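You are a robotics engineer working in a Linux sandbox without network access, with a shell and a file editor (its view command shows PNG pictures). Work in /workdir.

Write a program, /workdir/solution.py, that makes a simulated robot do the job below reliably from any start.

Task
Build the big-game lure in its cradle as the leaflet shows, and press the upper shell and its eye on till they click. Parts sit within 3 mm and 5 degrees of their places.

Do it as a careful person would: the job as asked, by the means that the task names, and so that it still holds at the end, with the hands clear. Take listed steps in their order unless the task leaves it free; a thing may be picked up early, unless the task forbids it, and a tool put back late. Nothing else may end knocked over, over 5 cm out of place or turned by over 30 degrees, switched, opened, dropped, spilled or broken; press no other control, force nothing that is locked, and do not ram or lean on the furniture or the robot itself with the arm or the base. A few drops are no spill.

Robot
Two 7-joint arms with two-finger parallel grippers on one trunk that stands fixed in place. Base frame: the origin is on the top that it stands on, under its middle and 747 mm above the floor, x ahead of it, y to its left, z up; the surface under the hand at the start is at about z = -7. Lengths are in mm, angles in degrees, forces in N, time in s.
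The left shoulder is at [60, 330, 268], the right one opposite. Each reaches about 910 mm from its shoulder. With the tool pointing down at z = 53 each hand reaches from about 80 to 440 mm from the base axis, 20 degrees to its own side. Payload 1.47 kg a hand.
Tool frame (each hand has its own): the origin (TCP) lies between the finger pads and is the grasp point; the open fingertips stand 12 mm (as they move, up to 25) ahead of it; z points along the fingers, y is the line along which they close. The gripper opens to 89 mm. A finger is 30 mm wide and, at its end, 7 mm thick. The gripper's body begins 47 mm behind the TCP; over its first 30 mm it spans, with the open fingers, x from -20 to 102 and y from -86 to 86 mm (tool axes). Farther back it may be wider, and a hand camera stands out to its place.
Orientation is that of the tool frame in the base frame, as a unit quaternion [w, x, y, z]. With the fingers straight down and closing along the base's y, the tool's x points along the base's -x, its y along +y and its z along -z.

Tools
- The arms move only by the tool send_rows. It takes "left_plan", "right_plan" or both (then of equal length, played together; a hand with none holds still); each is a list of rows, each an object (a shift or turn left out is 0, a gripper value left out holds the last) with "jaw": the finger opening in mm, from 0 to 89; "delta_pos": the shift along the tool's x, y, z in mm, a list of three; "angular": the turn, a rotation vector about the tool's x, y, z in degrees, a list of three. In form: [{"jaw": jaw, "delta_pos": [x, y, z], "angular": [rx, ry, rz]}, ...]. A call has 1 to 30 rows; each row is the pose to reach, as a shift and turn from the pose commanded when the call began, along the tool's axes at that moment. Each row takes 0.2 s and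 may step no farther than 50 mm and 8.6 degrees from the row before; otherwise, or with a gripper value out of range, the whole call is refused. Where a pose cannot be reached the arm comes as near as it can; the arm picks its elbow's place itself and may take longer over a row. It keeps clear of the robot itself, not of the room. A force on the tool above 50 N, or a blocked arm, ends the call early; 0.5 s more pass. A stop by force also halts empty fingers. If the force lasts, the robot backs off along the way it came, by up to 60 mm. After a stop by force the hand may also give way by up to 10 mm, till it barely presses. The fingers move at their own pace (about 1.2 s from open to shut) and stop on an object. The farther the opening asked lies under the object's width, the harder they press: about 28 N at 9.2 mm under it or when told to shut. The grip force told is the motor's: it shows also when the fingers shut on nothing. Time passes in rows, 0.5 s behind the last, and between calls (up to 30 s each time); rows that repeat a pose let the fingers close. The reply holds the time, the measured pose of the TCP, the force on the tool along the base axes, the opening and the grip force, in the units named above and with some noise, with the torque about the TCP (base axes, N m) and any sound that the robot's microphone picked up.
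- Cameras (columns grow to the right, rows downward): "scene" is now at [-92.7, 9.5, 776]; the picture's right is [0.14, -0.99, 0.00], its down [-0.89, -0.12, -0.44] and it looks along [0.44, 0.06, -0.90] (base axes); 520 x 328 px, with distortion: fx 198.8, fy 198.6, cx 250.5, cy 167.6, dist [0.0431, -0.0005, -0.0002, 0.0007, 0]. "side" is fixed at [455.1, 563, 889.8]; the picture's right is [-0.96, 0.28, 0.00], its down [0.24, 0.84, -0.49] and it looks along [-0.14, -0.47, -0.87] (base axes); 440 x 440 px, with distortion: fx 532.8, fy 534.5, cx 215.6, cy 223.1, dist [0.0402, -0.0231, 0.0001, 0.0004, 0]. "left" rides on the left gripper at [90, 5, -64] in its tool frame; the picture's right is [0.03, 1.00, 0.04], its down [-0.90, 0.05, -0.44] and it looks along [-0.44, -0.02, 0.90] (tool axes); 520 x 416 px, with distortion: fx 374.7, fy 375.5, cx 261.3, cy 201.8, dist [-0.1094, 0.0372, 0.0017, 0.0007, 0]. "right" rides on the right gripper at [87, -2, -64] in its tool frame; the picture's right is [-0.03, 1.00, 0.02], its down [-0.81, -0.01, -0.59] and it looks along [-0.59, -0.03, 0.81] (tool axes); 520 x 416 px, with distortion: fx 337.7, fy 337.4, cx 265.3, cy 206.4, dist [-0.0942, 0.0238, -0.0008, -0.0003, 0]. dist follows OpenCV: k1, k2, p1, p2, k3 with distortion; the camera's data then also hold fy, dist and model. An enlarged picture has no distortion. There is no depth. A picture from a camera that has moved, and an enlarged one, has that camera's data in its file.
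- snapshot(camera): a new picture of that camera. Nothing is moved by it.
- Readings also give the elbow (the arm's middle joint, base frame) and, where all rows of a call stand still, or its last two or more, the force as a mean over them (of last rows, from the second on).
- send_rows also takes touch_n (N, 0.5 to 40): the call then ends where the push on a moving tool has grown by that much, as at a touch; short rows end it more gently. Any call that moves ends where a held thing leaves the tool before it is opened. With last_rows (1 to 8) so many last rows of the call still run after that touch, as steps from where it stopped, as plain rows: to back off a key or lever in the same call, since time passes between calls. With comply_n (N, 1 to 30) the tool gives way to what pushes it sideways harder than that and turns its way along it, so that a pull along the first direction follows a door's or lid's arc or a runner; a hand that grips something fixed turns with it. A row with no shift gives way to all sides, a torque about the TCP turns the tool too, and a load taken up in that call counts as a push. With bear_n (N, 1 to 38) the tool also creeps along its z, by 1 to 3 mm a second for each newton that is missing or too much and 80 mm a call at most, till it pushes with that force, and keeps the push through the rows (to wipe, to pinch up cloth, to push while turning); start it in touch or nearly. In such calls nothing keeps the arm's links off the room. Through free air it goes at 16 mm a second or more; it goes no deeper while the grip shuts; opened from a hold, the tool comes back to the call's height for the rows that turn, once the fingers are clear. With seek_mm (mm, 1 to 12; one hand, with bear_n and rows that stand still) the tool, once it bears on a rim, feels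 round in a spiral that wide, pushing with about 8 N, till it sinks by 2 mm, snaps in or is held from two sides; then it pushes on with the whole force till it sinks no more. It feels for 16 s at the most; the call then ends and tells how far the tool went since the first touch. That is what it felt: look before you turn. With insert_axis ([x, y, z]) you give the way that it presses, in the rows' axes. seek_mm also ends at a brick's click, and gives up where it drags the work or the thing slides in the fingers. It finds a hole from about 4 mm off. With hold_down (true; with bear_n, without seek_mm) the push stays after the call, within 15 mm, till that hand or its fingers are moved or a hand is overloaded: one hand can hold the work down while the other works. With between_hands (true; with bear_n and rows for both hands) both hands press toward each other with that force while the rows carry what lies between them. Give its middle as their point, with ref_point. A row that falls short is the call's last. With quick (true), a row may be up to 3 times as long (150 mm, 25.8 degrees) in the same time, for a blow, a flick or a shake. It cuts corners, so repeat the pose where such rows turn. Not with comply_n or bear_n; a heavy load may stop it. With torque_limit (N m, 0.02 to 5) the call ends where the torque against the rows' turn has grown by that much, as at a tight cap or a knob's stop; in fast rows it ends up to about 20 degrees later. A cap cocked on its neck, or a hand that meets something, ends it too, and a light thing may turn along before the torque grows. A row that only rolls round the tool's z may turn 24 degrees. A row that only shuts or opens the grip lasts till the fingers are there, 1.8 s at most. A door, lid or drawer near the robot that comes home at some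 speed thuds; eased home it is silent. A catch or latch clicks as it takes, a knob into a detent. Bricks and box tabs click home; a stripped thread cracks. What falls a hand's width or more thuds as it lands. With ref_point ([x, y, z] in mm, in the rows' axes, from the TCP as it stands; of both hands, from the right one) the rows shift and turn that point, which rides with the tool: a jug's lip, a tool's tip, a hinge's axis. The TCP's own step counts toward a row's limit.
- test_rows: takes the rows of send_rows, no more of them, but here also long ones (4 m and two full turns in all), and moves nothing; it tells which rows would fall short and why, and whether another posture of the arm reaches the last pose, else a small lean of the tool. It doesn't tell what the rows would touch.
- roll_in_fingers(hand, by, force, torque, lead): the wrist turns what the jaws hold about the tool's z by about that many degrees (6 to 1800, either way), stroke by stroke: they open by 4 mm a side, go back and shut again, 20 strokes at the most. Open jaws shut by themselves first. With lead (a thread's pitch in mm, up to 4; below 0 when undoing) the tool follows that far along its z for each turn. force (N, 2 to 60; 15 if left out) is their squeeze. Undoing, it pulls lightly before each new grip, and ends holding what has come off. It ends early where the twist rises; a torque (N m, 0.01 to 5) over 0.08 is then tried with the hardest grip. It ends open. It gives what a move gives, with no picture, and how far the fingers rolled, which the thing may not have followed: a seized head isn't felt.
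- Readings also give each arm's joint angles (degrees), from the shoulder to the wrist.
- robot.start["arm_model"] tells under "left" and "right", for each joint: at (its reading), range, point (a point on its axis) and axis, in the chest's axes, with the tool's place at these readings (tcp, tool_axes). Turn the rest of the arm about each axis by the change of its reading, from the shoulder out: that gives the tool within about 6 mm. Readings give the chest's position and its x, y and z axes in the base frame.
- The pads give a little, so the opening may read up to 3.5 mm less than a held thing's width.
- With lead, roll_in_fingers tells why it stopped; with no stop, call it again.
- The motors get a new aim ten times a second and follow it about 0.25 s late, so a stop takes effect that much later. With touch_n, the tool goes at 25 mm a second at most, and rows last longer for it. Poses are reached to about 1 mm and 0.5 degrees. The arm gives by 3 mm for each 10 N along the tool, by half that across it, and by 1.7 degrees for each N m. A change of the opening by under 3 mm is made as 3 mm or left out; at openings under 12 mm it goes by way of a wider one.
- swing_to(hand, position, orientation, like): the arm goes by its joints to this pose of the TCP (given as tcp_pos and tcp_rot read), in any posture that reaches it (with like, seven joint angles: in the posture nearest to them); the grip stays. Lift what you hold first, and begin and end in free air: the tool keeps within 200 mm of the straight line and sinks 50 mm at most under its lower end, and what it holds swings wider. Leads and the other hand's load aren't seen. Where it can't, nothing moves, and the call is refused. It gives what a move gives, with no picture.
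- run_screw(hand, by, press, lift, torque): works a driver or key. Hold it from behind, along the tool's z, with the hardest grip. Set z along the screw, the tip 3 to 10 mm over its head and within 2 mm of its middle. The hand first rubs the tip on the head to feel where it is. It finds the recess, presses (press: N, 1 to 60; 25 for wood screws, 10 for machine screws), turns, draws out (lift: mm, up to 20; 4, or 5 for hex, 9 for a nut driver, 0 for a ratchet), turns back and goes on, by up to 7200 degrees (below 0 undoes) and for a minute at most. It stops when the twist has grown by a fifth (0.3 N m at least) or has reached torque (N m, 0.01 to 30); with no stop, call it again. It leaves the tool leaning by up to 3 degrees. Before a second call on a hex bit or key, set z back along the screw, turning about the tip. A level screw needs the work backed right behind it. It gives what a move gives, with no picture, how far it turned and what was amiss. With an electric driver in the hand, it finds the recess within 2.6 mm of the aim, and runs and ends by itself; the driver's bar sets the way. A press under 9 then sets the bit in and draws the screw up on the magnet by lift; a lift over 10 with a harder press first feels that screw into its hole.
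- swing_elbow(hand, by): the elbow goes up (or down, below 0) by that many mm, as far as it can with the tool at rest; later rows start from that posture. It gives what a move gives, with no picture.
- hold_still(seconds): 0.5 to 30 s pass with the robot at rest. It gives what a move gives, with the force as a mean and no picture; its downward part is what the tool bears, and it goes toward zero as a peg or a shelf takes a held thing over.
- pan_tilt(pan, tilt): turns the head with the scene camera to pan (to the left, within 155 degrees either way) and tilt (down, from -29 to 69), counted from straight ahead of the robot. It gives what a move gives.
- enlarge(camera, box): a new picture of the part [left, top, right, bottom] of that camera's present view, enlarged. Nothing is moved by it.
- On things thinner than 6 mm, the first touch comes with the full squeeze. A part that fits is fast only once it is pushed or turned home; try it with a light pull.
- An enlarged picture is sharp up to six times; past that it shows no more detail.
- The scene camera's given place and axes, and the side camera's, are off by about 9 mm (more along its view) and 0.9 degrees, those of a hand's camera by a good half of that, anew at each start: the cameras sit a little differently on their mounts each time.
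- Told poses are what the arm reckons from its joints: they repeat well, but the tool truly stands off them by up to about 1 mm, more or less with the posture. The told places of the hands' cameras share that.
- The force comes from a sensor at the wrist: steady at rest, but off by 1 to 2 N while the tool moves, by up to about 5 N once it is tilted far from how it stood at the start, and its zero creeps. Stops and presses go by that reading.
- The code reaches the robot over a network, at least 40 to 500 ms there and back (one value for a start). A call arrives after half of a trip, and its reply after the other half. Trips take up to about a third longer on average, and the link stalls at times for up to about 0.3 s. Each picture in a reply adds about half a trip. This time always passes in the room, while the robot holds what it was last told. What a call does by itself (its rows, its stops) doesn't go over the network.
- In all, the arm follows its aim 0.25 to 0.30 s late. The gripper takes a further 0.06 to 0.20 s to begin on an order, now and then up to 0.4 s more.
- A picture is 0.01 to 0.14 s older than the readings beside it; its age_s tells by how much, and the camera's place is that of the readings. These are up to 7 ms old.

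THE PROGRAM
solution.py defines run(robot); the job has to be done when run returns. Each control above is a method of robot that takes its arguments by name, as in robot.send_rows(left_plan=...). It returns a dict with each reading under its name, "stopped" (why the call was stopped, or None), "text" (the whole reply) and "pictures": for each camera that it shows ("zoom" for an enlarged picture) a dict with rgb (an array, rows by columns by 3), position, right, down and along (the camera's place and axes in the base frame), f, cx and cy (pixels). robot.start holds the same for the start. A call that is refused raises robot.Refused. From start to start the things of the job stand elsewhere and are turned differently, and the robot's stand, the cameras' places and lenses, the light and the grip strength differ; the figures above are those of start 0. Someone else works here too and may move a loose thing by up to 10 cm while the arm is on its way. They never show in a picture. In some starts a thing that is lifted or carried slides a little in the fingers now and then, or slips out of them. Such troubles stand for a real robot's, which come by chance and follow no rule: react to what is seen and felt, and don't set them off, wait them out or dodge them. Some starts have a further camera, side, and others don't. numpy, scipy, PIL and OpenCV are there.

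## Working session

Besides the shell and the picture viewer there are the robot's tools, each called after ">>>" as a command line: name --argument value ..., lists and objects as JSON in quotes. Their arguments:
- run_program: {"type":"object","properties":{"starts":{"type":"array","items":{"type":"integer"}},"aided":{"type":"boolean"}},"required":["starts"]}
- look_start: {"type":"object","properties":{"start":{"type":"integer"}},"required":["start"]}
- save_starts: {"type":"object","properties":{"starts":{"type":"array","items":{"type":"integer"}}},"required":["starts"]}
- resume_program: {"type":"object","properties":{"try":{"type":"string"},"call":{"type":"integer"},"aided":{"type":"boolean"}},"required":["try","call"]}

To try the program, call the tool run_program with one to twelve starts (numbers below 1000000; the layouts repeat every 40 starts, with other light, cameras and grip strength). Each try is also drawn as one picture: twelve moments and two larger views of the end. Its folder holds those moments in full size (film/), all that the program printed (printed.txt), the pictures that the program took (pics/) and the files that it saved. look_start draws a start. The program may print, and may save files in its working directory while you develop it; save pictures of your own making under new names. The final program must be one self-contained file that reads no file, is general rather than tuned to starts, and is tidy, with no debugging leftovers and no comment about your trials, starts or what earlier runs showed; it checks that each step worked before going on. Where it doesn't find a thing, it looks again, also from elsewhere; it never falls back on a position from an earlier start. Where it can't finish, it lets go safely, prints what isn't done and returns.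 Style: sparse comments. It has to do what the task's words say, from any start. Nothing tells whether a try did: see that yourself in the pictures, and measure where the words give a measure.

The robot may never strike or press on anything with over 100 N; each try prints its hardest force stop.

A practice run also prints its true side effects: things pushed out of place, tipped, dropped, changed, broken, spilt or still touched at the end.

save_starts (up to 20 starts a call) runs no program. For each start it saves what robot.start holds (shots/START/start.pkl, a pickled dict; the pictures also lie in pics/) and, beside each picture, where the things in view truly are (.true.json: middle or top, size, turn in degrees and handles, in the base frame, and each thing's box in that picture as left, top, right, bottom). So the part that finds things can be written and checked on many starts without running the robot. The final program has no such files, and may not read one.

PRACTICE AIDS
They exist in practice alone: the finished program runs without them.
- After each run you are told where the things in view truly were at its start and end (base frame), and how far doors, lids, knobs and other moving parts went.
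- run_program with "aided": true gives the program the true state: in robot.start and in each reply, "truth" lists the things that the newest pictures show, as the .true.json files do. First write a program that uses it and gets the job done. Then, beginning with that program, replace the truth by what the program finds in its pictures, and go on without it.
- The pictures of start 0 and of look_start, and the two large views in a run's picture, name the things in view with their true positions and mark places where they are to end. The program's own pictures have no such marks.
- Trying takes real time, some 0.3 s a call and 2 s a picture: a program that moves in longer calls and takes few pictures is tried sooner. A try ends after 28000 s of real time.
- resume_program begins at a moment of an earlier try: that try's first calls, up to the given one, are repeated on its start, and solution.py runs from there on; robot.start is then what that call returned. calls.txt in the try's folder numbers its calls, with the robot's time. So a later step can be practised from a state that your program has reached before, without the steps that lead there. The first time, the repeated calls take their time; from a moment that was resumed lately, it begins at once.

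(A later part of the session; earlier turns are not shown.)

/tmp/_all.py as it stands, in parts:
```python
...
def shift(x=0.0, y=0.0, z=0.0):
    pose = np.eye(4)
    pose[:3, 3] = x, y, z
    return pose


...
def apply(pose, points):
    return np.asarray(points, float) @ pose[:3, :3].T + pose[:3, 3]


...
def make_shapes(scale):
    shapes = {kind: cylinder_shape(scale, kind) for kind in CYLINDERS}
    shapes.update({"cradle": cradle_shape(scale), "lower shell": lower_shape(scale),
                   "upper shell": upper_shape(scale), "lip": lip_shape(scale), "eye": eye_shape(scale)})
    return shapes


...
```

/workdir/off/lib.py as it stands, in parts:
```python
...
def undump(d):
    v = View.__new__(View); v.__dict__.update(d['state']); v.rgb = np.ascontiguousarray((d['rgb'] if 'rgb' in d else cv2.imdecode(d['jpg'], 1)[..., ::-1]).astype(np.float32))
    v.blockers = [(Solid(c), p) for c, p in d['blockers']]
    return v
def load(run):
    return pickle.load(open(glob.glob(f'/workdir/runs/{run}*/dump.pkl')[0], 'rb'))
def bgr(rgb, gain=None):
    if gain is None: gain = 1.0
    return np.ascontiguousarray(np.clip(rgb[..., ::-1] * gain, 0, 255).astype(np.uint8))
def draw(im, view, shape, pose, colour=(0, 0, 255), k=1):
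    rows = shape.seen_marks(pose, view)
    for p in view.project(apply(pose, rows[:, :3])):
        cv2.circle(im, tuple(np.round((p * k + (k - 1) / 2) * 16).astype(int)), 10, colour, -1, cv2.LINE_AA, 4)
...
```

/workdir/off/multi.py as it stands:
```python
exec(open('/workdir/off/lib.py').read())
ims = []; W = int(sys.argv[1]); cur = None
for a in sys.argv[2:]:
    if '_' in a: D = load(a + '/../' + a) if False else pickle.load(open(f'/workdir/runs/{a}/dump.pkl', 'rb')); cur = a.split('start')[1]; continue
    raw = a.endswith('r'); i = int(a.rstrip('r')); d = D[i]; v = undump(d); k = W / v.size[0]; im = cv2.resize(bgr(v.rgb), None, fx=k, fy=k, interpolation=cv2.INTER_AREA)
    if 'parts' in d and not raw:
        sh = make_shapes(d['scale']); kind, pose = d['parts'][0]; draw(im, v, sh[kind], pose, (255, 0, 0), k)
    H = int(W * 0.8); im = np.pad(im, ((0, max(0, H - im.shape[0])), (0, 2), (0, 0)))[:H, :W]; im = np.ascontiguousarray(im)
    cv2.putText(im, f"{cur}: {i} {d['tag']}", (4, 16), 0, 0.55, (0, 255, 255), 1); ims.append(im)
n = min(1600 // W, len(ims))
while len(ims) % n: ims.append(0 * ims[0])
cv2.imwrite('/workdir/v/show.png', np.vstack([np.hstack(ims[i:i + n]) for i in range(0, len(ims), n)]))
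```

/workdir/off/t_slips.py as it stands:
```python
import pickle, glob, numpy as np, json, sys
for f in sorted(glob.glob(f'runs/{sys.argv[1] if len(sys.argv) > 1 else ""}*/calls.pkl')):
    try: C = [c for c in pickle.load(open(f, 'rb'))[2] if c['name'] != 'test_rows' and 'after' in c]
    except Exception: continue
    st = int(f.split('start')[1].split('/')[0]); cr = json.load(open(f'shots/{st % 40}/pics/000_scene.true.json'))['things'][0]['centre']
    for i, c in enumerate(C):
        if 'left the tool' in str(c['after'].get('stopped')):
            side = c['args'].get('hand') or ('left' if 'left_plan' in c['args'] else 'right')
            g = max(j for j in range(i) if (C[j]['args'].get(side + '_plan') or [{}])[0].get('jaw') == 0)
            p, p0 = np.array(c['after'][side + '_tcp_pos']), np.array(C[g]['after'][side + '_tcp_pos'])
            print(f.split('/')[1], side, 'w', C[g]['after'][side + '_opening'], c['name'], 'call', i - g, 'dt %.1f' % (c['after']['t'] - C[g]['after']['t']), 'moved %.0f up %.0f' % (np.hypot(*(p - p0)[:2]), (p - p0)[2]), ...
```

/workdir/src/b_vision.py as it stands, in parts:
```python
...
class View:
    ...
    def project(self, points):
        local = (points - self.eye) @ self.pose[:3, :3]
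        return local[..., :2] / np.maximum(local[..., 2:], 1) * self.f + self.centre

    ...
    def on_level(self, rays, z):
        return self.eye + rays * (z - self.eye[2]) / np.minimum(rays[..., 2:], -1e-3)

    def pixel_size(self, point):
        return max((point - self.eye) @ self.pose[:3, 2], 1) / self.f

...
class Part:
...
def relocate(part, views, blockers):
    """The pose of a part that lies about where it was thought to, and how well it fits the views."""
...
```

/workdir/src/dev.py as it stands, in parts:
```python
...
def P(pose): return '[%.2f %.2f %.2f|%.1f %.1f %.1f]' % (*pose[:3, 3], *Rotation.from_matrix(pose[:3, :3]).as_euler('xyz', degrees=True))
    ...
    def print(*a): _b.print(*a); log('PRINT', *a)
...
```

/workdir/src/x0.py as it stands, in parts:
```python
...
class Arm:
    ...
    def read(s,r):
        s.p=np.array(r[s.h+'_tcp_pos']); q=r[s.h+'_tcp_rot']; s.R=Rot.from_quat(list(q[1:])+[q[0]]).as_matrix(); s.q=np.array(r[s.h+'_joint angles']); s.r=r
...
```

```bash
cd /workdir; cat src/c_arm.py
```

```text
# ---------------------------------------------------------------- arms

class Trouble(Exception):
    """A step did not work."""


FINGER_TINT = (1.05, 1.0, 0.85)
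# from joint to joint, with the arm stretched upward; the axes are z and y in turn
LINKS = [shift(x, 0, z) for x, z in ((0, 0), (0, 0), (0, 293), (52.5, 0), (-77.5, 342.5), (0, 0), (-76, 97))]
FLANGE_TO_TOOL = shift(z=150) @ turn(z=180)


def enlarged(robot, camera, lens, pose, points, tiles):
    """Pictures, tiles by tiles, that cover the points as far as the camera at this pose sees them."""
    height, width = lens["rgb"].shape[:2]
    size = np.array([width, height], float)
    local = apply(inv(pose), points)
    local = np.c_[np.clip(local[:, :2] / np.maximum(local[:, 2:], 1), -1.3, 1.3), np.ones(len(local))]
    matrix = np.array([[lens["f"], 0, lens["cx"]], [0, lens.get("fy", lens["f"]), lens["cy"]], [0, 0, 1]])
    pixels = cv2.projectPoints(local, np.zeros(3), np.zeros(3), matrix, lens.get("dist"))[0][:, 0]
    low, high = np.clip(pixels.min(0), 0, size), np.clip(pixels.max(0), 0, size)
    tile = size * np.clip(((high - low) / size).max() / (0.92 * tiles + 0.08), 1 / 6, 1)
    counts = np.maximum(np.ceil(((high - low) / tile - 0.08) / 0.92 - 0.01), 1).astype(int)
    pictures = []
    for cell in product(*map(range, counts)):
        middle = np.clip((low + high) / 2 + (cell - (counts - 1) / 2) * 0.92 * tile, tile / 2, size - tile / 2)
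        box = np.r_[middle - tile / 2, middle + tile / 2].round(2).tolist()
        pictures.append(robot.enlarge(camera=camera, box=box)["pictures"]["zoom"])
    return pictures


def in_steps(start, poses, step):
    """Poses on the straight ways from one to the next, at most a row's worth apart."""
    dense = []
    for a, b in zip([start] + poses, poses):
        travel, spin = b[:3, 3] - a[:3, 3], rotvec(inv(a) @ b)
        count = int(max(norm(travel) / step, norm(spin) / 7.8)) + 1
        dense += [shift(*(travel * k / count)) @ a @ turn(*(spin * k / count)) for k in range(1, count + 1)]
    return dense


class Arm:
    """One arm with its hand and camera. Joint angles are counted as for the right arm."""

    def __init__(self, robot, side):
        self.robot, self.side = robot, side
        model = robot.start["arm_model"][side]
        self.shoulder = np.add(robot.start["chest position"], model["point"][0])
        self.senses = np.resize([np.sign(model["axis"][0][2]), 1], 7)
        self.clicked = False
        self.note(robot.start)
        self.lens = robot.start["pictures"].get(side) or robot.snapshot(camera=side)["pictures"][side]
        self.mount = inv(self.pose) @ camera_pose(self.lens)
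        self.mount_error = np.eye(4)
        pads = grid((-8, 0, 8), (-self.opening / 2, self.opening / 2), (-10, -5, 0, 5))
        grey = np.median(View([self.lens]).colours(apply(self.pose, pads)), axis=0) / FINGER_TINT + 1
        self.balance = np.clip(grey[1] / grey, 0.8, 1.25)

    def note(self, reply, goal=None):
        """Takes the readings; aim is the commanded pose, from which the next rows count."""
        w, x, y, z = reply[self.side + "_tcp_rot"]
        self.pose = shift(*reply[self.side + "_tcp_pos"])
        self.pose[:3, :3] = Rotation.from_quat([x, y, z, w]).as_matrix()
        self.joints = self.senses * reply[self.side + "_joint angles"]
        self.opening = reply[self.side + "_opening"]
        self.force = np.array(reply[self.side + "_ft_force"], float)
        self.clicked |= any(sound in str(reply.get("heard")) for sound in ("snap", "click"))
        self.aim = self.pose
        if goal is not None and not reply["stopped"]:
            self.aim = shift(*np.clip(0.7 * (goal - self.pose)[:3, 3], -0.7, 0.7)) @ self.pose
        log(reply=reply)
        if "left the tool" in str(reply.get("stopped")):
            raise Trouble("the part slipped out of the fingers")
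        return reply.get("stopped")

    # kinematics

    def bearing(self, pose):
        return heading(pose[:3, 3] - self.shoulder)

    def chain(self, joints):
        """The tool's pose at these joint angles, and the joints' places and axes."""
        frames = [shift(*self.shoulder)]
        for k, (link, angle) in enumerate(zip(LINKS, joints)):
            frames.append(frames[-1] @ link @ (turn(y=angle) if k % 2 else turn(z=angle)))
        frames = np.array(frames[1:])
        return frames[-1] @ FLANGE_TO_TOOL, frames[:, :3, 3], frames[range(7), :3, [2, 1, 2, 1, 2, 1, 2]]

    def posture(self, pose):
        """The joint angles that reach the pose with the elbow up."""
        z = pose[:3, 2]
        flange = pose[:3, 3] - 247 * z - self.shoulder
        forearm = unit(flange * [1, 1, 0])
        for _ in range(8):
            offset = unit(forearm - (forearm @ z) * z)
            wrist = flange - 76 * offset
            span, out = norm(wrist), unit(wrist * [1, 1, 0])
            slope = (np.arcsin(wrist[2] / span) - np.radians(12.75)
                     - np.arccos(np.clip((span ** 2 + 351.2 ** 2 - 297.7 ** 2) / (702.4 * span), -1, 1)))
            forearm = np.cos(slope) * out + np.sin(slope) * UP
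        under = np.sin(slope) * out - np.cos(slope) * UP
        elbow = wrist - 342.5 * forearm + 77.5 * under
        lean = np.degrees(np.arctan2(elbow @ out, elbow[2])) - 10.16
        twist = np.degrees(np.arctan2(z[1] * out[0] - z[0] * out[1], z @ under))
        return np.array([heading(wrist), lean, 0, 90 - np.degrees(slope) - lean, twist, angle_between(forearm, z),
                         -heading(offset @ pose[:3, :2])])

    def track(self, poses):
        """The joint angles through which rows along the poses would take the arm."""
        postures = [self.joints]
        for pose in in_steps(self.pose, poses, 30):
            tool, points, axes = self.chain(postures[-1])
            jacobian = np.r_[np.cross(axes, tool[:3, 3] - points).T / 1000, axes.T]
            change = np.r_[(pose - tool)[:3, 3] / 1000, np.radians(rotvec(pose @ inv(tool)))]
            postures.append(postures[-1] + np.degrees(np.linalg.pinv(jacobian) @ change))
        return np.array(postures)

    def column_gap(self, tool, points, _):
        """How much nearer the hand could come to the arm's own column, and the wrist to the shoulder."""
        local = apply(inv(tool), np.linspace(self.shoulder * [1, 1, 0], self.shoulder, 12))[:, None]
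        hand = norm(local - np.clip(local, HAND_BOXES[..., 0], HAND_BOXES[..., 1])).min()
        return min(hand - 70, norm(points[5] - self.shoulder) - 102)

    def elbow_drift(self, joints):
        """How far the elbow stands beside the upright plane through shoulder and wrist."""
        points = self.chain(joints)[1] - self.shoulder
        return abs(points[3] @ unit(np.cross(UP, points[5])))

    def aimed(self, target, distance, yaw, lean):
        """The tool pose whose camera has the target in the middle of its picture."""
        tool = facing_down(yaw, lean)
        return shift(*(target - apply(tool @ self.mount, [0, 0, distance]))) @ tool

    # calls

    def rows(self, poses, jaw=None):
        rows, spin = [], np.zeros(3)
        for pose in poses:
            step = inv(self.aim) @ pose
            short = rotvec(step)
            spin = min(short, short - 360 * unit(short), key=lambda way: norm(way - spin))
            rows.append({"delta_pos": step[:3, 3].round(3).tolist(), "angular": spin.round(3).tolist()})
            if jaw is not None:
                rows[-1]["jaw"] = float(np.clip(jaw, 0, 89))
        return {self.side + "_plan": rows}

    def send(self, poses, jaw=None, **options):
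        return self.note(self.robot.send_rows(**self.rows(poses, jaw), **options), poses[-1])

    def can_follow(self, poses):
        try:
            text = self.robot.test_rows(**self.rows(poses))["text"]
        except self.robot.Refused:
            log('REFUSED test')
            return False
        log('TEST', len(poses), text[:160], when="fall short" in text)
        return "fall short" not in text

    def confirm(self, goal, stopped):
        if stopped or norm((self.pose - goal)[:3, 3]) > 12:
            raise Trouble(f"the {self.side} arm did not arrive ({stopped or 'out of reach'})")

    def follow(self, poses, step=40.0, jaw=None, **options):
        """Moves straight from pose to pose, by at most step a row. Tells whether a touch that was asked for ended it."""
        dense = in_steps(self.aim, poses, step)
        for first in range(0, len(dense), 22):
            part = dense[first:first + 22]
            stopped = self.send(part + part[-1:], jaw, **options)
            if stopped and options:
                return True
            self.confirm(part[-1], stopped)
        return False

    def swing(self, pose):
        """Goes to the pose by the joints, into the elbow-up posture; tells whether it could."""
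        x, y, z, w = Rotation.from_matrix(pose[:3, :3]).as_quat().tolist()
        try:
            reply = self.robot.swing_to(hand=self.side, position=pose[:3, 3].tolist(), orientation=[w, x, y, z],
                                        like=(self.senses * self.posture(pose)).tolist())
        except self.robot.Refused:
            log('swing refused')
            return False
        self.confirm(pose, self.note(reply, pose))
        log('swung', self.posture(pose).round(), self.joints.round(), when=np.abs(self.posture(pose) - self.joints).max() > 8)
        return True

    def set_jaw(self, opening):
        self.send([self.aim], opening)

    # the camera

    def fingers(self, tool):
        return [(Solid(grid(*box)), tool) for box in finger_boxes(self.opening)]

    def look(self, points, tiles=1):
        camera = self.pose @ self.mount @ self.mount_error
        view = View(enlarged(self.robot, self.side, self.lens, camera, points, tiles), self.mount_error, self.balance)
        self.pose = view.tool = view.told @ inv(self.mount)
        view.blockers = self.fingers(view.tool)
        return view

    def would_see(self, tool, points, blockers):
        view = View([self.lens], inv(camera_pose(self.lens)) @ tool @ self.mount @ self.mount_error)
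        return view.shows(points, blockers + self.fingers(tool))
```

```bash
cd /workdir; cat off/story.py | head -30; python3 off/story.py 021_start11 330 700 | cut -c1-260 | head -50
```

```text
import sys, re, glob
d = glob.glob(f'/workdir/runs/{sys.argv[1]}')[0]; t0, t1 = (map(float, sys.argv[2:4]) if len(sys.argv) > 3 else (0, 1e9))
def r(m): return '[' + ' '.join('%.0f' % float(x) for x in m.group(1).split()) + '|' + ' '.join('%.0f' % float(x) for x in m.group(2).split()) + ']'
last = None; n = 0
for l in open(d + '/log.txt'):
    w = l.split()
    if len(w) < 2 or not w[0].isdigit() or not t0 <= float(w[0]) <= t1: continue
    if w[1] == 'view': w = [w[0], w[3], 'v' + w[2]] + w[4:]
    if w[1] in ('work', 'feel', 'loose', 'swung', 'cal'): continue
    s = ' '.join(w)
    if w[1] in ('TEST', 'no'):
        n += 1; continue
    if n: print('  (T/no x%d)' % n); n = 0
    if w[1] == 'examine': s = re.sub(r'moved \[.*?\] ', '', s)
    if w[1] in ('lowered',): s = ' '.join(w[:4])
    if w[1] == 'gripped': s = re.sub(r'\|.*', '', s)
    if w[1] == 'survey': s = ' '.join(w[:3])
    if w[1] == 'REPLY': s = s[:70]
    s = re.sub(r'\[([-\d. ]+)\|([-\d. ]+)\]', r, s).replace('Trying again: ', '')
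    print(s[:170])
331 examine v11 weight 0.91 [346 -333 -6|-0 -0 -6] foot 0.15
335 examine v12 weight 0.91 [346 -333 -6|-0 -0 -12] foot 0.26
335 plan weight at -50 mm right 0.23 tool [346 -333 35|180 -0 -2] grip [0 0 41|180 0 0] put [309 -5 56|180 0 52]
345 gripped 12.20 12.52 from 28.52 off [0.57 0.49 0.39
352 PRINT DROP weight f0.3.
356 survey v13
356 plan weight at -50 mm right 0.19 tool [324 -212 32|-180 -1 20] grip [0 0 41|180 0 0] put [309 -5 56|180 0 52]
388 examine v14 weight 0.90 [326 -210 -6|0 -0 4] foot -0.15
392 examine v15 weight 0.88 [326 -211 -6|-0 -0 12] foot -0.19
392 plan weight at -50 mm right 0.21 tool [326 -211 34|180 -0 22] grip [0 0 41|180 0 0] put [309 -5 56|180 0 52]
402 gripped 12.20 12.52 from 28.52 off [-0.11 -0.11 0.04
408 held weigh 0.91 [0.07 0.18 0.03] [ 0.29 -0.05 -0.01] y 0.18
413 held weigh 0.88 [ 0.03 -0.01 -0.02] [0.12 0.2 0.01] y 0.17
419 lowered True -0.48
422 CHECK v19 weight at -50 mm 0.97 1.00 [0.14 0.07 0.57]
422 plan weight at -26 mm right 5.75 tool [182 -403 38|180 20 -9] grip [-2 0 44|180 20 0] put [286 2 61|180 20 22]
432 examine v20 weight 0.93 [187 -404 -6|0 0 10] foot -0.03
436 examine v21 weight 0.94 [187 -404 -6|-0 0 2] foot -0.08
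436 plan weight at -26 mm right 5.94 tool [185 -403 38|180 20 -8] grip [-2 0 44|180 20 0] put [286 2 61|180 20 22]
448 gripped 12.20 12.52 from 18.52 off [0.63 0.08 -0.08
456 held weigh 0.85 [-0.21 0.06 -0.09] [ 0.73 -0.4 -0.29] y 0.06
461 held weigh 0.91 [-0.04 0.05 0.01] [-0.05 0.14 0.01] y 0.10
467 lowered True -0.44
471 CHECK v25 weight at -26 mm 0.93 1.00 [0.19 0.35 0.31]
471 plan weight at -2 mm right 11.18 tool [421 -260 24|180 29 -22] grip [-24 0 27|180 -60 0] put [357 44 44|180 -52 -38]
479 examine v26 weight 0.77 [396 -247 -9|92 44 70] foot -9.52
485 examine v27 weight 0.44 [395 -250 -5|91 45 68] foot -5.29
485 PRINT the weight is not where it was.
490 survey v28
516 survey v29
516 plan weight at -2 mm right 8.34 tool [406 -238 53|-180 -42 -28] grip [-22 -0 31|180 35 180] put [161 84 44|180 35 82]
  (T/no x2)
546 examine v30 weight 0.28 [421 -255 20|-75 -38 65] foot 20.45
546 PRINT the weight is not where it was.
  (T/no x4)
552 survey v31
552 PRINT there is no way to take the weight.
579 survey v32
579 plan weight at -2 mm right 10.58 tool [393 -248 24|180 -38 -23] grip [-24 0 29|180 52 180] put [161 81 47|180 42 82]
613 examine v33 weight 0.78 [420 -257 -9|-91 -0 66] foot -10.05
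619 examine v34 weight 0.57 [419 -259 -6|-89 1 68] foot -5.90
619 PRINT the weight is not where it was.
628 survey v35
628 plan weight at -2 mm right 9.90 tool [393 -248 25|180 -38 -23] grip [-24 0 29|180 52 180] put [161 81 47|180 42 82]
661 examine v36 weight 0.79 [420 -257 -9|-91 -0 67] foot -9.30
668 examine v37 weight 0.58 [419 -259 -6|-89 -1 67] foot -5.86
668 PRINT Giving up: the weight is not where it was.
674 PRINT Not done: weight at -2 mm, rattle at 14 mm, rattle at 44 mm, hanger at 91 mm, hanger at 28 mm, hanger at -91 mm, lip, upper shell, eye.
```

```bash
cd /workdir; python3 off/story.py 021_start32 380 740 | cut -c1-240 | head -30; echo; python3 off/story.py 021_start34 290 700 | cut -c1-240 | grep -v "^.*work\|held" | head -36
```

```text
384 gripped 13.60 13.57 from 25.57 off [0.03 0.10 0.31
390 PRINT DROP weight f0.0.
396 survey v13
396 plan weight at -50 mm right 4.48 tool [208 -304 40|180 20 13] grip [-2 0 45|180 20 0] put [199 -96 64|180 20 61]
433 examine v14 weight 0.83 [210 -302 -7|0 -0 -11] foot -1.43
438 examine v15 weight 0.83 [210 -303 -6|-0 -0 -11] foot -0.70
438 plan weight at -50 mm right 4.86 tool [208 -303 40|180 20 9] grip [-2 0 45|180 20 0] put [199 -96 64|180 20 61]
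449 gripped 13.60 13.57 from 29.57 off [-0.08 -0.12 -0.03
456 held weigh 0.80 [-0.04 -0.32 0.09] [ 0.87 -0.26 -0.77] y -0.32
461 held weigh 0.93 [ 0.02 -0. -0.01] [ 0.07 0.29 -0.16] y -0.32
466 lowered True -0.16
470 CHECK v19 weight at -50 mm 0.94 1.00 [0.01 0.02 0.17]
470 plan weight at -26 mm right 21.23 tool [226 -465 32|180 20 8] grip [-23 0 25|180 -70 0] put [369 -86 44|180 -62 -79]
479 examine v20 weight 0.98 [228 -463 10|-90 -0 98] foot 8.06
484 examine v21 weight 0.97 [228 -463 10|-90 -0 98] foot 8.10
484 plan weight at -26 mm right 22.36 tool [226 -463 33|180 20 8] grip [-23 0 25|180 -70 0] put [369 -86 44|180 -62 -79]
496 gripped 13.60 13.57 from 29.57 off [0.03 0.07 -0.18
505 held weigh 0.91 [ 0.53 -0.27 0.52] [ 0.31 -0.13 0.89] y -0.27
514 lowered True -0.07
518 plan weight at -26 mm right 0.14 tool [373 -105 57|180 0 31] grip [0 0 42|180 0 0] put [223 -104 60|180 0 -29]
526 examine v22 weight 0.90 [373 -105 15|0 0 -84] foot 20.09
530 examine v23 weight 0.90 [373 -105 15|0 0 -89] foot 20.42
530 plan weight at -26 mm right 0.17 tool [373 -105 57|180 -0 31] grip [0 0 42|180 0 0] put [223 -104 60|180 0 -29]
541 gripped 13.60 13.57 from 29.57 off [0.21 -0.26 -0.23
546 held weigh 0.87 [ 0.85 -0.23 0.44] [ 0.16 -0.83 -0.37] y -0.23
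552 held weigh 0.73 [-0.02 0.03 0. ] [ 0.07 0.05 -0.02] y -0.19
557 lowered True 0.27
561 CHECK v27 weight at -26 mm 0.84 1.00 [0.07 0.04 0.49]
  (T/no x1)
561 plan cost 74.99

297 survey v10
330 plan weight at -50 mm right 0.01 tool [256 -110 40|180 -0 47] grip [0 0 41|180 0 0] put [258 92 64|180 0 65]
337 examine v11 weight 0.88 [257 -109 -0|0 -0 -1] foot -0.43
341 examine v12 weight 0.81 [257 -109 -0|0 -0 -9] foot -0.50
341 plan weight at -50 mm right 0.34 tool [257 -109 41|180 -0 51] grip [0 0 41|180 0 0] put [258 92 64|180 0 65]
350 gripped 13.30 13.12 from 29.12 off [0.01 0.11 0.04
366 lowered True 0.06
369 CHECK v16 weight at -50 mm 0.92 1.00 [0.13 0.06 0.4 ]
369 plan weight at -26 mm right 2.18 tool [278 -304 51|180 -10 111] grip [-4 0 43|180 -10 0] put [287 97 67|-180 -10 -176]
374 examine v17 weight 0.90 [277 -298 8|-0 -0 9] foot 7.85
379 examine v18 weight 0.90 [277 -298 8|0 -0 1] foot 8.01
379 plan weight at -26 mm right 3.94 tool [278 -302 52|180 -10 111] grip [-4 0 43|180 -10 0] put [287 97 67|-180 -10 -176]
390 gripped 13.30 13.12 from 22.12 off [0.15 -0.41 -0.11
406 lowered True -0.76
410 CHECK v22 weight at -26 mm 0.85 1.00 [0.02 0.23 0.21]
410 PRINT there is no way to take the weight.
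425 survey v23
447 survey v24
475 survey v25
505 survey v26
535 survey v27
567 survey v28
597 survey v29
626 survey v30
657 survey v31
693 survey v32
693 PRINT there is no way to take the weight.
```

```bash
cd /workdir; python3 off/multi.py 400 021_start11 26r 27r 33r 34 021_start32 28r 021_start34 23r; python3 off/story.py 021_start32 560 740 | cut -c1-200 | head -16; grep loose runs/021_start32/log.txt | tail -2 | cut -c1-400; grep loose runs/021_start34/log.txt | tail -14 | grep -o "^[0-9]* \|('wei[^)]*)" | tr '\n' ' '
```

```text
561 CHECK v27 weight at -26 mm 0.84 1.00 [0.07 0.04 0.49]
  (T/no x1)
561 plan cost 74.99
561 PRINT there is no way to take the weight.
573 survey v28
  (T/no x2)
573 plan cost 89.30
573 PRINT there is no way to take the weight.
616 survey v29
  (T/no x2)
616 plan cost 141.62
616 PRINT there is no way to take the weight.
656 survey v30
  (T/no x2)
656 plan cost 141.62
656 PRINT there is no way to take the weight.
656 loose [('eye', 180, -487, 9), ('rat', 243, -461, 14), ('han', 148, -423, 5), ('rat', 193, -359, 18), ('lip', 277, -463, 17), ('han', 210, -518, 4), ('han', 280, -522, 7), ('weiL', 300, -520, 6), ('hanL', 5, -452, 7), ('upp', 231, 192, 13)]
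693 loose [('eye', 180, -487, 9), ('rat', 243, -461, 14), ('han', 147, -423, 5), ('rat', 193, -360, 18), ('lip', 277, -463, 17), ('han', 280, -522, 7), ('han', 209, -519, 3), ('weiL', 300, -520, 6), ('hanL', 6, -457, 7), ('upp', 231, 192, 13)]
770  805  838  862  889  914  945  977  1007  1025  1060  1083  1109  1132  
```

View /workdir/v/show.png

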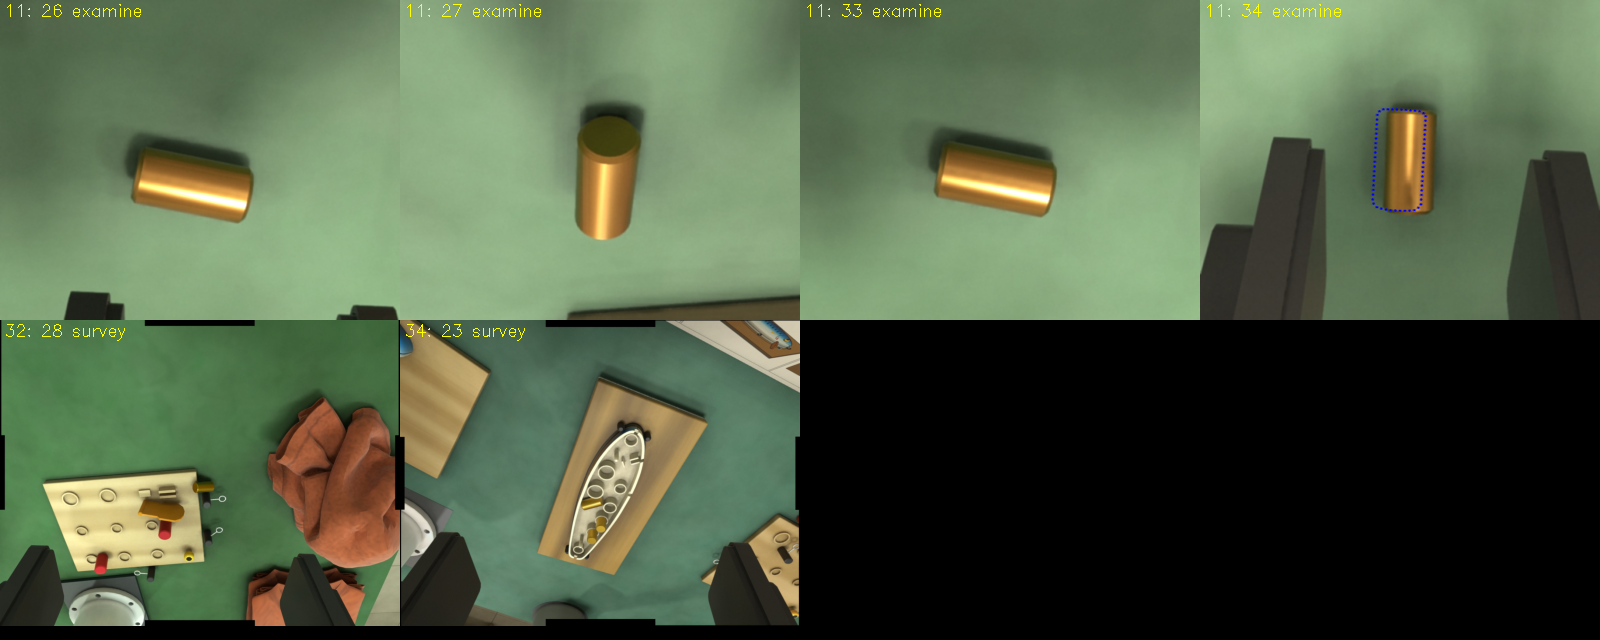

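```bash
cd /workdir; cat off/lib.py | head -50; cat off/multi.py | head -20
```

```text
import sys, pickle, json, glob, time
sys.path.insert(0, '/workdir')
import numpy as np, cv2
from mont import mont
src = ''.join(open(f).read() for f in ['/workdir/src/a_geo.py', '/workdir/src/b_vision.py', '/workdir/src/c_arm.py'] + sorted(glob.glob('/workdir/src/d_*.py')) + ['/workdir/src/dev.py'])
OFFLINE = True
open('/tmp/_all.py', 'w').write(src)
exec(compile(src, '/tmp/_all.py', 'exec'))
np.set_printoptions(suppress=True, precision=2, linewidth=200)
def undump(d):
    v = View.__new__(View); v.__dict__.update(d['state']); v.rgb = np.ascontiguousarray((d['rgb'] if 'rgb' in d else cv2.imdecode(d['jpg'], 1)[..., ::-1]).astype(np.float32))
    v.blockers = [(Solid(c), p) for c, p in d['blockers']]
    return v
def load(run):
    return pickle.load(open(glob.glob(f'/workdir/runs/{run}*/dump.pkl')[0], 'rb'))
def bgr(rgb, gain=None):
    if gain is None: gain = 1.0
    return np.ascontiguousarray(np.clip(rgb[..., ::-1] * gain, 0, 255).astype(np.uint8))
def draw(im, view, shape, pose, colour=(0, 0, 255), k=1):
    rows = shape.seen_marks(pose, view)
    for p in view.project(apply(pose, rows[:, :3])):
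        cv2.circle(im, tuple(np.round((p * k + (k - 1) / 2) * 16).astype(int)), 10, colour, -1, cv2.LINE_AA, 4)
def truth(start):
    return json.load(open(f'/workdir/shots/{start % 40}/pics/000_scene.true.json'))
exec(open('/workdir/off/lib.py').read())
ims = []; W = int(sys.argv[1]); cur = None
for a in sys.argv[2:]:
    if '_' in a: D = load(a + '/../' + a) if False else pickle.load(open(f'/workdir/runs/{a}/dump.pkl', 'rb')); cur = a.split('start')[1]; continue
    raw = a.endswith('r'); i = int(a.rstrip('r')); d = D[i]; v = undump(d); k = W / v.size[0]; im = cv2.resize(bgr(v.rgb), None, fx=k, fy=k, interpolation=cv2.INTER_AREA)
    if 'parts' in d and not raw:
        sh = make_shapes(d['scale']); kind, pose = d['parts'][0]; draw(im, v, sh[kind], pose, (255, 0, 0), k)
    H = int(W * 0.8); im = np.pad(im, ((0, max(0, H - im.shape[0])), (0, 2), (0, 0)))[:H, :W]; im = np.ascontiguousarray(im)
    cv2.putText(im, f"{cur}: {i} {d['tag']}", (4, 16), 0, 0.55, (0, 255, 255), 1); ims.append(im)
n = min(1600 // W, len(ims))
while len(ims) % n: ims.append(0 * ims[0])
cv2.imwrite('/workdir/v/show.png', np.vstack([np.hstack(ims[i:i + n]) for i in range(0, len(ims), n)]))
```

```bash
cd /workdir; cat > off/t_11.py <<'E'
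exec(open('/workdir/off/lib.py').read())
D = load('021_start11'); sh = make_shapes(D[33]['scale'])['weight']
ims=[]
base = D[34]['parts'][0][1]
for i in (26,27,30,33,34,36,37):
    v = undump(D[i]); p = Part('weight', sh, shift(407,-254,0) @ shift(*-apply(base, sh.centre)) @ base)
    pose, share = relocate(p, [v], [])
    c = apply(pose, sh.centre)
    print(i, D[i]['t'], round(share,2), c, 'on level 0:', v.on_level(c - v.eye, 0.0), 'eye', v.eye)
E
python3 off/t_11.py; grep "loose" runs/021_start11/log.txt | grep -o "^[0-9]* \|('weiL[^)]*)" | tr '\n' ' '; grep calibrated runs/021_start11/log.txt
```

```text
26 479.4 0.71 [ 407.64 -253.68   -6.63] on level 0: [ 406.76 -257.87    0.  ] eye [ 385.9  -357.04  156.96]
27 484.6 0.94 [ 407.82 -254.57   -0.03] on level 0: [ 407.85 -254.58    0.  ] eye [ 524.19 -297.86  111.02]
30 545.5 0.82 [ 408.5  -253.31   -2.63] on level 0: [ 408.23 -254.52    0.  ] eye [ 391.55 -327.18  158.06]
33 613.1 0.76 [ 407.95 -253.18   -7.26] on level 0: [ 406.99 -257.66    0.  ] eye [ 386.08 -355.23  157.97]
34 618.7 0.9 [ 407.7  -254.49   -4.84] on level 0: [ 408.1  -254.53    0.  ] eye [ 425.3  -255.89  205.44]
36 660.9 0.79 [ 408.07 -253.04   -7.78] on level 0: [ 407.03 -257.9     0.  ] eye [ 386.07 -355.96  157.06]
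37 667.7 0.92 [ 407.51 -254.56   -4.34] on level 0: [ 407.89 -254.58    0.  ] eye [ 426.21 -255.28  204.64]
92  118  211  258  356  ('weiL', 407, -255, -1) 490  516  ('weiL', 418, -245, 28) 552  ('weiL', 405, -254, -6) 579  ('weiL', 408, -254, 0) 628  ('weiL', 408, -254, 1) 83 calibrated [-1.90 1.86 -4.29|-0.4 -0.1 0.2] [260.96 -3.94 13.17|0.0 0.0 171.6] 0.96 0.44
201 calibrated [-2.91 4.96 0.18|0.2 -0.1 -0.1] [260.78 -4.45 13.29|0.0 0.0 171.8] 0.96 0.34
```

```bash
cd /workdir; cat > off/t_11.py <<'E'
exec(open('/workdir/off/lib.py').read())
D = load('021_start11'); sh = make_shapes(D[33]['scale'])['weight']
ims=[]
base = D[34]['parts'][0][1]
for i in (33,30):
    v = undump(D[i]); p = Part('weight', sh, shift(407.9,-254.55,0) @ shift(*-apply(base, sh.centre)) @ base)
    pose, share = relocate(p, [v], [])
    print(v.size, v.f, v.pixel_size(p.centre), P(v.tool))
    im = bgr(v.rgb); draw(im, v, sh, pose); draw(im, v, sh, p.pose, (255,0,0))
    c = v.project(p.centre).astype(int); ims.append(cv2.resize(im[c[1]-110:c[1]+110, c[0]-130:c[0]+130], None, fx=2, fy=2))
cv2.imwrite('/workdir/v/show.png', np.hstack(ims))
E
python3 off/t_11.py; python3 - <<'E'
import pickle
m, ch, calls = pickle.load(open('/workdir/runs/021_start11/calls.pkl','rb'))
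for c in calls:
    if 'after' in c and c['name']!='test_rows' and (600 < c['after']['t'] < 620 or 540 < c['after']['t'] < 546): print(c['name'], c['after']['t'], c['after']['right_tcp_pos'], c['after']['right_joint angles'], c['after']['right_ft_force'])
E
```

```text
[520 417] 1120.0 0.16818503917848607 [400.42 -266.20 95.26|-179.9 -0.0 -102.5]
[520 417] 933.5 0.18371711156833126 [414.87 -240.00 95.46|179.9 0.0 -108.4]
swing_to 541.5 [439.8, -211.0, 206.6] [18.3, -16.8, 0.6, 139.5, -4.1, 51.1, 31.7] [-0.3, -0.6, -0.4]
swing_to 543.9 [413.4, -226.4, 137.1] [14.4, -11.6, 3.1, 145.5, -2.5, 46.3, 94.8] [-0.3, -0.4, -0.1]
swing_to 545.5 [414.8, -239.6, 94.7] [10.4, -6.5, 4.0, 148.8, 0.7, 37.6, 122.2] [-0.3, -0.4, -0.2]
send_rows 613.1 [400.3, -266.2, 94.9] [15.7, -10.3, -5.2, 152.7, -1.7, 37.5, 114.6] [-0.1, -0.8, -0.5]
send_rows 618.7 [392.5, -247.7, 100.7] [13.0, -19.5, 6.2, 166.4, -81.2, 22.3, 117.0] [0.1, -1.1, -0.7]Traceback (most recent call last):
  File "/workdir/off/t_11.py", line 10, in <module>
    c = v.project(p.centre).astype(int); ims.append(cv2.resize(im[c[1]-110:c[1]+110, c[0]-130:c[0]+130], None, fx=2, fy=2))
                                                    ~~~~~~~~~~^^^^^^^^^^^^^^^^^^^^^^^^^^^^^^^^^^^^^^^^^^^^^^^^^^^^^^^^^^^^
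cv2.error: OpenCV(4.12.0) /io/opencv/modules/imgproc/src/resize.cpp:4208: error: (-215:Assertion failed) !ssize.empty() in function 'resize'
```

View /workdir/v/show.png

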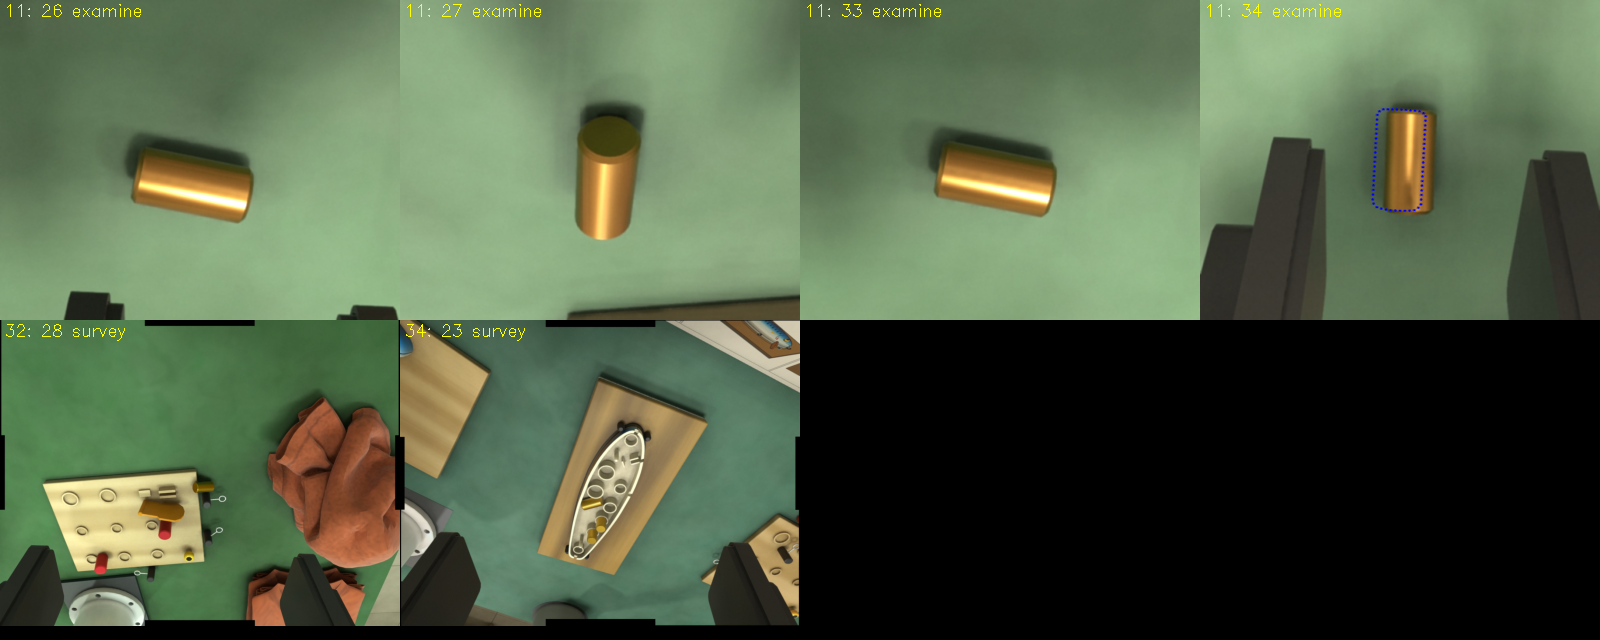

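```bash
cd /workdir; sed -i 's/c = v.project(p.centre).astype(int);/c = v.project(p.centre).astype(int).clip(130, 300);/' off/t_11.py; python3 off/t_11.py
```

```text
[520 417] 1120.0 0.16818503917848607 [400.42 -266.20 95.26|-179.9 -0.0 -102.5]
[520 417] 933.5 0.18371711156833126 [414.87 -240.00 95.46|179.9 0.0 -108.4]
```

View /workdir/v/show.png

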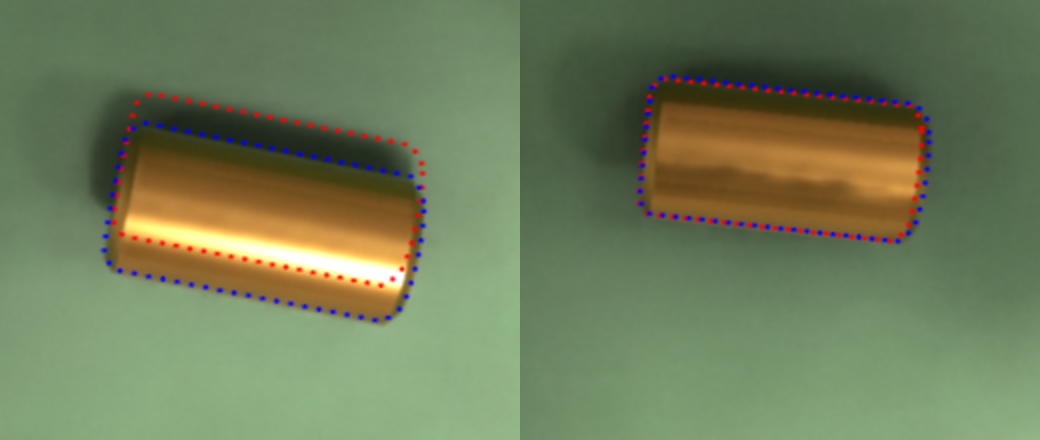

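```bash
cd /workdir; python3 off/t_slips.py 2>&1 | cut -c1-170 | tail -32; python3 off/story.py 021_start5 400 2000 | grep -v "^.* held\|lowered\|CHECK" | grep -B3 "PRINT" | grep -v "^--" | cut -c1-150 | head -70
```

```text
012_start13 right w 13.6 send_rows call 1 dt 1.6 moved 1 up 54 to cradle 189
012_start16 right w 13.6 send_rows call 2 dt 4.2 moved 64 up 66 to cradle 264
012_start8 right w 12.7 send_rows call 1 dt 1.7 moved 1 up 59 to cradle 206
015_start0 right w 13.6 send_rows call 2 dt 6.6 moved 349 up 59 to cradle 51
016_start6 right w 10.4 send_rows call 2 dt 6.7 moved 200 up 67 to cradle 157
016_start6 right w 0.0 send_rows call 62 dt 466.5 moved 146 up -77 to cradle 309
019_start2 right w 10.4 send_rows call 1 dt 1.6 moved 0 up 49 to cradle 372
019_start33 left w 54.0 send_rows call 1 dt 1.7 moved 1 up 40 to cradle 287
019_start33 left w 12.3 send_rows call 1 dt 1.9 moved 0 up 56 to cradle 117
019_start33 right w 15.6 send_rows call 2 dt 5.8 moved 258 up 66 to cradle 154
019_start35 right w 3.1 send_rows call 2 dt 4.6 moved 160 up 67 to cradle 164
020_start18 right w 0.0 send_rows call 1 dt 0.9 moved 0 up 17 to cradle 210
020_start18 right w 13.1 send_rows call 26 dt 30.9 moved 281 up 50 to cradle 83
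020_start30 right w 2.1 send_rows call 12 dt 50.7 moved 8 up -2 to cradle 301
020_start8 left w 53.6 send_rows call 2 dt 7.1 moved 336 up 119 to cradle 140
020_start8 left w 54.7 send_rows call 4 dt 10.0 moved 123 up 57 to cradle 18
020_start8 right w 33.2 send_rows call 2 dt 4.3 moved 134 up 56 to cradle 71
020_start8 right w 14.0 send_rows call 2 dt 6.0 moved 105 up 60 to cradle 272
021_start11 left w 53.5 send_rows call 1 dt 2.3 moved 0 up 65 to cradle 287
021_start32 right w 13.2 send_rows call 1 dt 2.2 moved 0 up 67 to cradle 390
523 examine v33 rattle 0.87 [208 -339 5|0 -0 -7] foot 7.95
523 plan rattle at 14 mm right 4.90 tool [205 -339 51|-180 20 3] grip [-2 0 46|180 20 0] put [317 -53 67|180 20 90]
534 gripped 17.20 17.06 from 33.06 off [-0.10 -0.04 0.05
540 PRINT DROP rattle f0.6.
610 plan rattle at 44 mm right 31.67 tool [272 -189 29|-180 20 71] grip [-22 -4 14|90 0 70] put [269 88 49|180 20 80]
620 examine v41 rattle 0.93 [286 -190 6|-90 0 71] foot 0.74
624 examine v42 rattle 0.43 [286 -190 6|-90 1 71] foot 0.03
624 PRINT the rattle is not where it was.
631 plan rattle at 44 mm right 33.01 tool [272 -189 29|-180 20 71] grip [-22 4 14|-90 0 -70] put [269 88 49|180 20 80]
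666 examine v44 rattle 0.94 [286 -190 6|-90 0 71] foot 0.70
670 examine v45 rattle 0.44 [286 -189 5|-90 44 71] foot -0.21
670 PRINT the rattle is not where it was.
676 plan rattle at 44 mm right 39.37 tool [272 -188 30|-180 20 71] grip [-22 4 14|-90 0 -70] put [269 88 49|180 20 80]
711 examine v47 rattle 0.93 [286 -190 6|-90 -0 71] foot 0.79
714 examine v48 rattle 0.45 [286 -189 6|-90 1 71] foot 0.13
714 PRINT the rattle is not where it was.
721 plan rattle at 44 mm right 40.71 tool [272 -189 29|-180 20 71] grip [-22 -4 14|90 0 70] put [269 88 49|180 20 80]
752 examine v50 rattle 0.93 [286 -190 6|-90 0 71] foot 0.55
756 examine v51 rattle 0.45 [286 -189 6|-90 -1 71] foot 0.13
756 PRINT the rattle is not where it was.
928 examine v64 hanger 0.79 [344 -330 -3|-0 0 26] foot 0.28
928 plan hanger at 91 mm right 0.38 tool [344 -330 39|180 0 26] grip [0 0 42|180 0 0] put [290 -129 63|-180 0 -100]
937 gripped 11.60 11.73 from 27.73 off [-0.29 -0.22 0.34
944 PRINT DROP hanger f0.8.
1120 examine v76 hanger 0.71 [218 -229 6|0 -0 -61] foot 8.52
1120 plan hanger at 28 mm right 7.19 tool [218 -232 51|-180 -20 -91] grip [2 -1 46|180 -20 -30] put [286 -58 68|180 -20 140]
1134 gripped 11.60 11.73 from 27.73 off [0.02 0.20 0.32
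1161 PRINT row 1 steps farther than a row can; nothing moved.
1378 examine v96 lip 0.66 [299 -307 20|-0 -6 -94] foot 8.11
1378 plan lip right 0.34 tool [297 -333 50|-180 6 86] grip [30 -0 27|180 0 180] put [262 -113 64|180 0 30]
1388 gripped 3.20 2.94 from 18.94 off [0.54 0.03 0.18
1395 PRINT DROP lip f0.6.
1541 gripped 36.00 35.61 from 51.61 off [1.26 -0.31 2.84
1590 plan lip left 44.07 tool [270 92 79|180 0 20] grip [57 0 0|-90 0 90] put [367 74 79|180 0 -40]
1593 examine v103 lip 0.28 [255 86 33|1 -10 -138] foot 21.00
1593 PRINT the lip is not where it was.
1659 examine v107 lip 0.72 [246 91 22|-79 24 -158] foot 0.10
1659 plan lip left 28.31 tool [214 82 31|-169 24 -158] grip [27 -22 -0|-90 0 0] put [262 50 43|-180 0 80]
1668 examine v108 lip 0.52 [248 91 19|-80 20 -158] foot 0.73
1668 PRINT the lip is not where it was.
  (T/no x3)
1706 plan lip left 33.31 tool [214 82 31|-170 24 -158] grip [27 -22 -0|-90 0 0] put [262 50 43|-180 0 80]
1716 examine v112 lip 0.51 [248 91 19|-80 20 -158] foot 0.71
1716 PRINT the lip is not where it was.
```

```bash
cd /workdir; python3 off/story.py 021_start5 1134 1166 | cut -c1-150; echo ..; python3 off/story.py 021_start5 1500 1600 | cut -c1-150; echo ..; python3 off/story.py 021_start5 1900 2300 | grep -A22 "DROP eye" | cut -c1-150; python3 off/multi.py 400 021_start5 41 42 103 108
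```

```text
1134 gripped 11.60 11.73 from 27.73 off [0.02 0.20 0.32
1143 held hange 0.68 [0.17 0.25 0.37] [-10.42 0.23 29.55] y 0.25
1148 held hange 0.60 [-0. 0.03 0.02] [ 0.46 -0.08 -1.56] y 0.27
1152 lowered True 4.74
1161 PRINT row 1 steps farther than a row can; nothing moved.
..
1501 examine v101 lip 0.56 [290 -196 -1|-89 -52 80] foot -0.55
1506 examine v102 lip 0.64 [290 -195 -1|-91 -50 83] foot -1.13
1506 plan lip right 46.66 tool [294 -162 51|179 20 82] grip [61 -8 0|-90 0 70] put [262 89 83|180 -20 20]
1541 gripped 36.00 35.61 from 51.61 off [1.26 -0.31 2.84
1547 held lip 0.64 [-0.33 0.68 -0.39] [-0.32 -0.87 -0.07] y 0.68
1555 lowered True -0.07
1590 plan lip left 44.07 tool [270 92 79|180 0 20] grip [57 0 0|-90 0 90] put [367 74 79|180 0 -40]
1593 examine v103 lip 0.28 [255 86 33|1 -10 -138] foot 21.00
1593 PRINT the lip is not where it was.
1598 survey v104
..
2045 PRINT DROP eye f0.6.
2049 survey v146
2049 plan eye right 14.19 tool [278 -203 33|180 -4 -78] grip [-23 -0 9|0 -80 180] put [263 93 47|180 -55 -10]
2059 examine v147 eye 0.76 [273 -191 6|124 14 6] foot 0.12
2066 examine v148 eye 0.84 [273 -191 7|124 14 7] foot 0.66
2066 plan eye right 43.33 tool [272 -199 29|-180 -7 -93] grip [-23 0 -5|0 -50 180] put [262 89 49|180 -40 20]
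2077 gripped 15.60 15.35 from 31.35 off [-0.04 -0.09 -1.06
2084 held eye 0.77 [-0.11 0.24 -0.14] [ 2.81 1.71 -3.29] y 0.24
2092 lowered True -1.15
2100 plan eye left 11.57 tool [281 96 46|180 0 20] grip [-20 0 16|180 -90 0] put [308 -55 79|180 -70 -130]
2104 examine v149 eye 0.84 [267 91 27|3 89 26] foot 22.32
2109 examine v150 eye 0.81 [266 91 26|138 90 160] foot 21.41
2109 plan eye left 11.80 tool [281 97 46|180 0 22] grip [-20 0 16|180 -90 0] put [308 -55 79|180 -70 -130]
2118 gripped 15.20 15.35 from 27.35 off [0.40 -0.30 -0.85
2120 swing refused
2127 held eye 0.90 [-0.1 0.55 -0.05] [ 0.01 0.13 -0.43] y 0.55
  (T/no x23)
2127 PRINT the left arm finds no way.
  (T/no x1)
2131 swing refused
  (T/no x24)
2135 swing refused
  (T/no x457)
```

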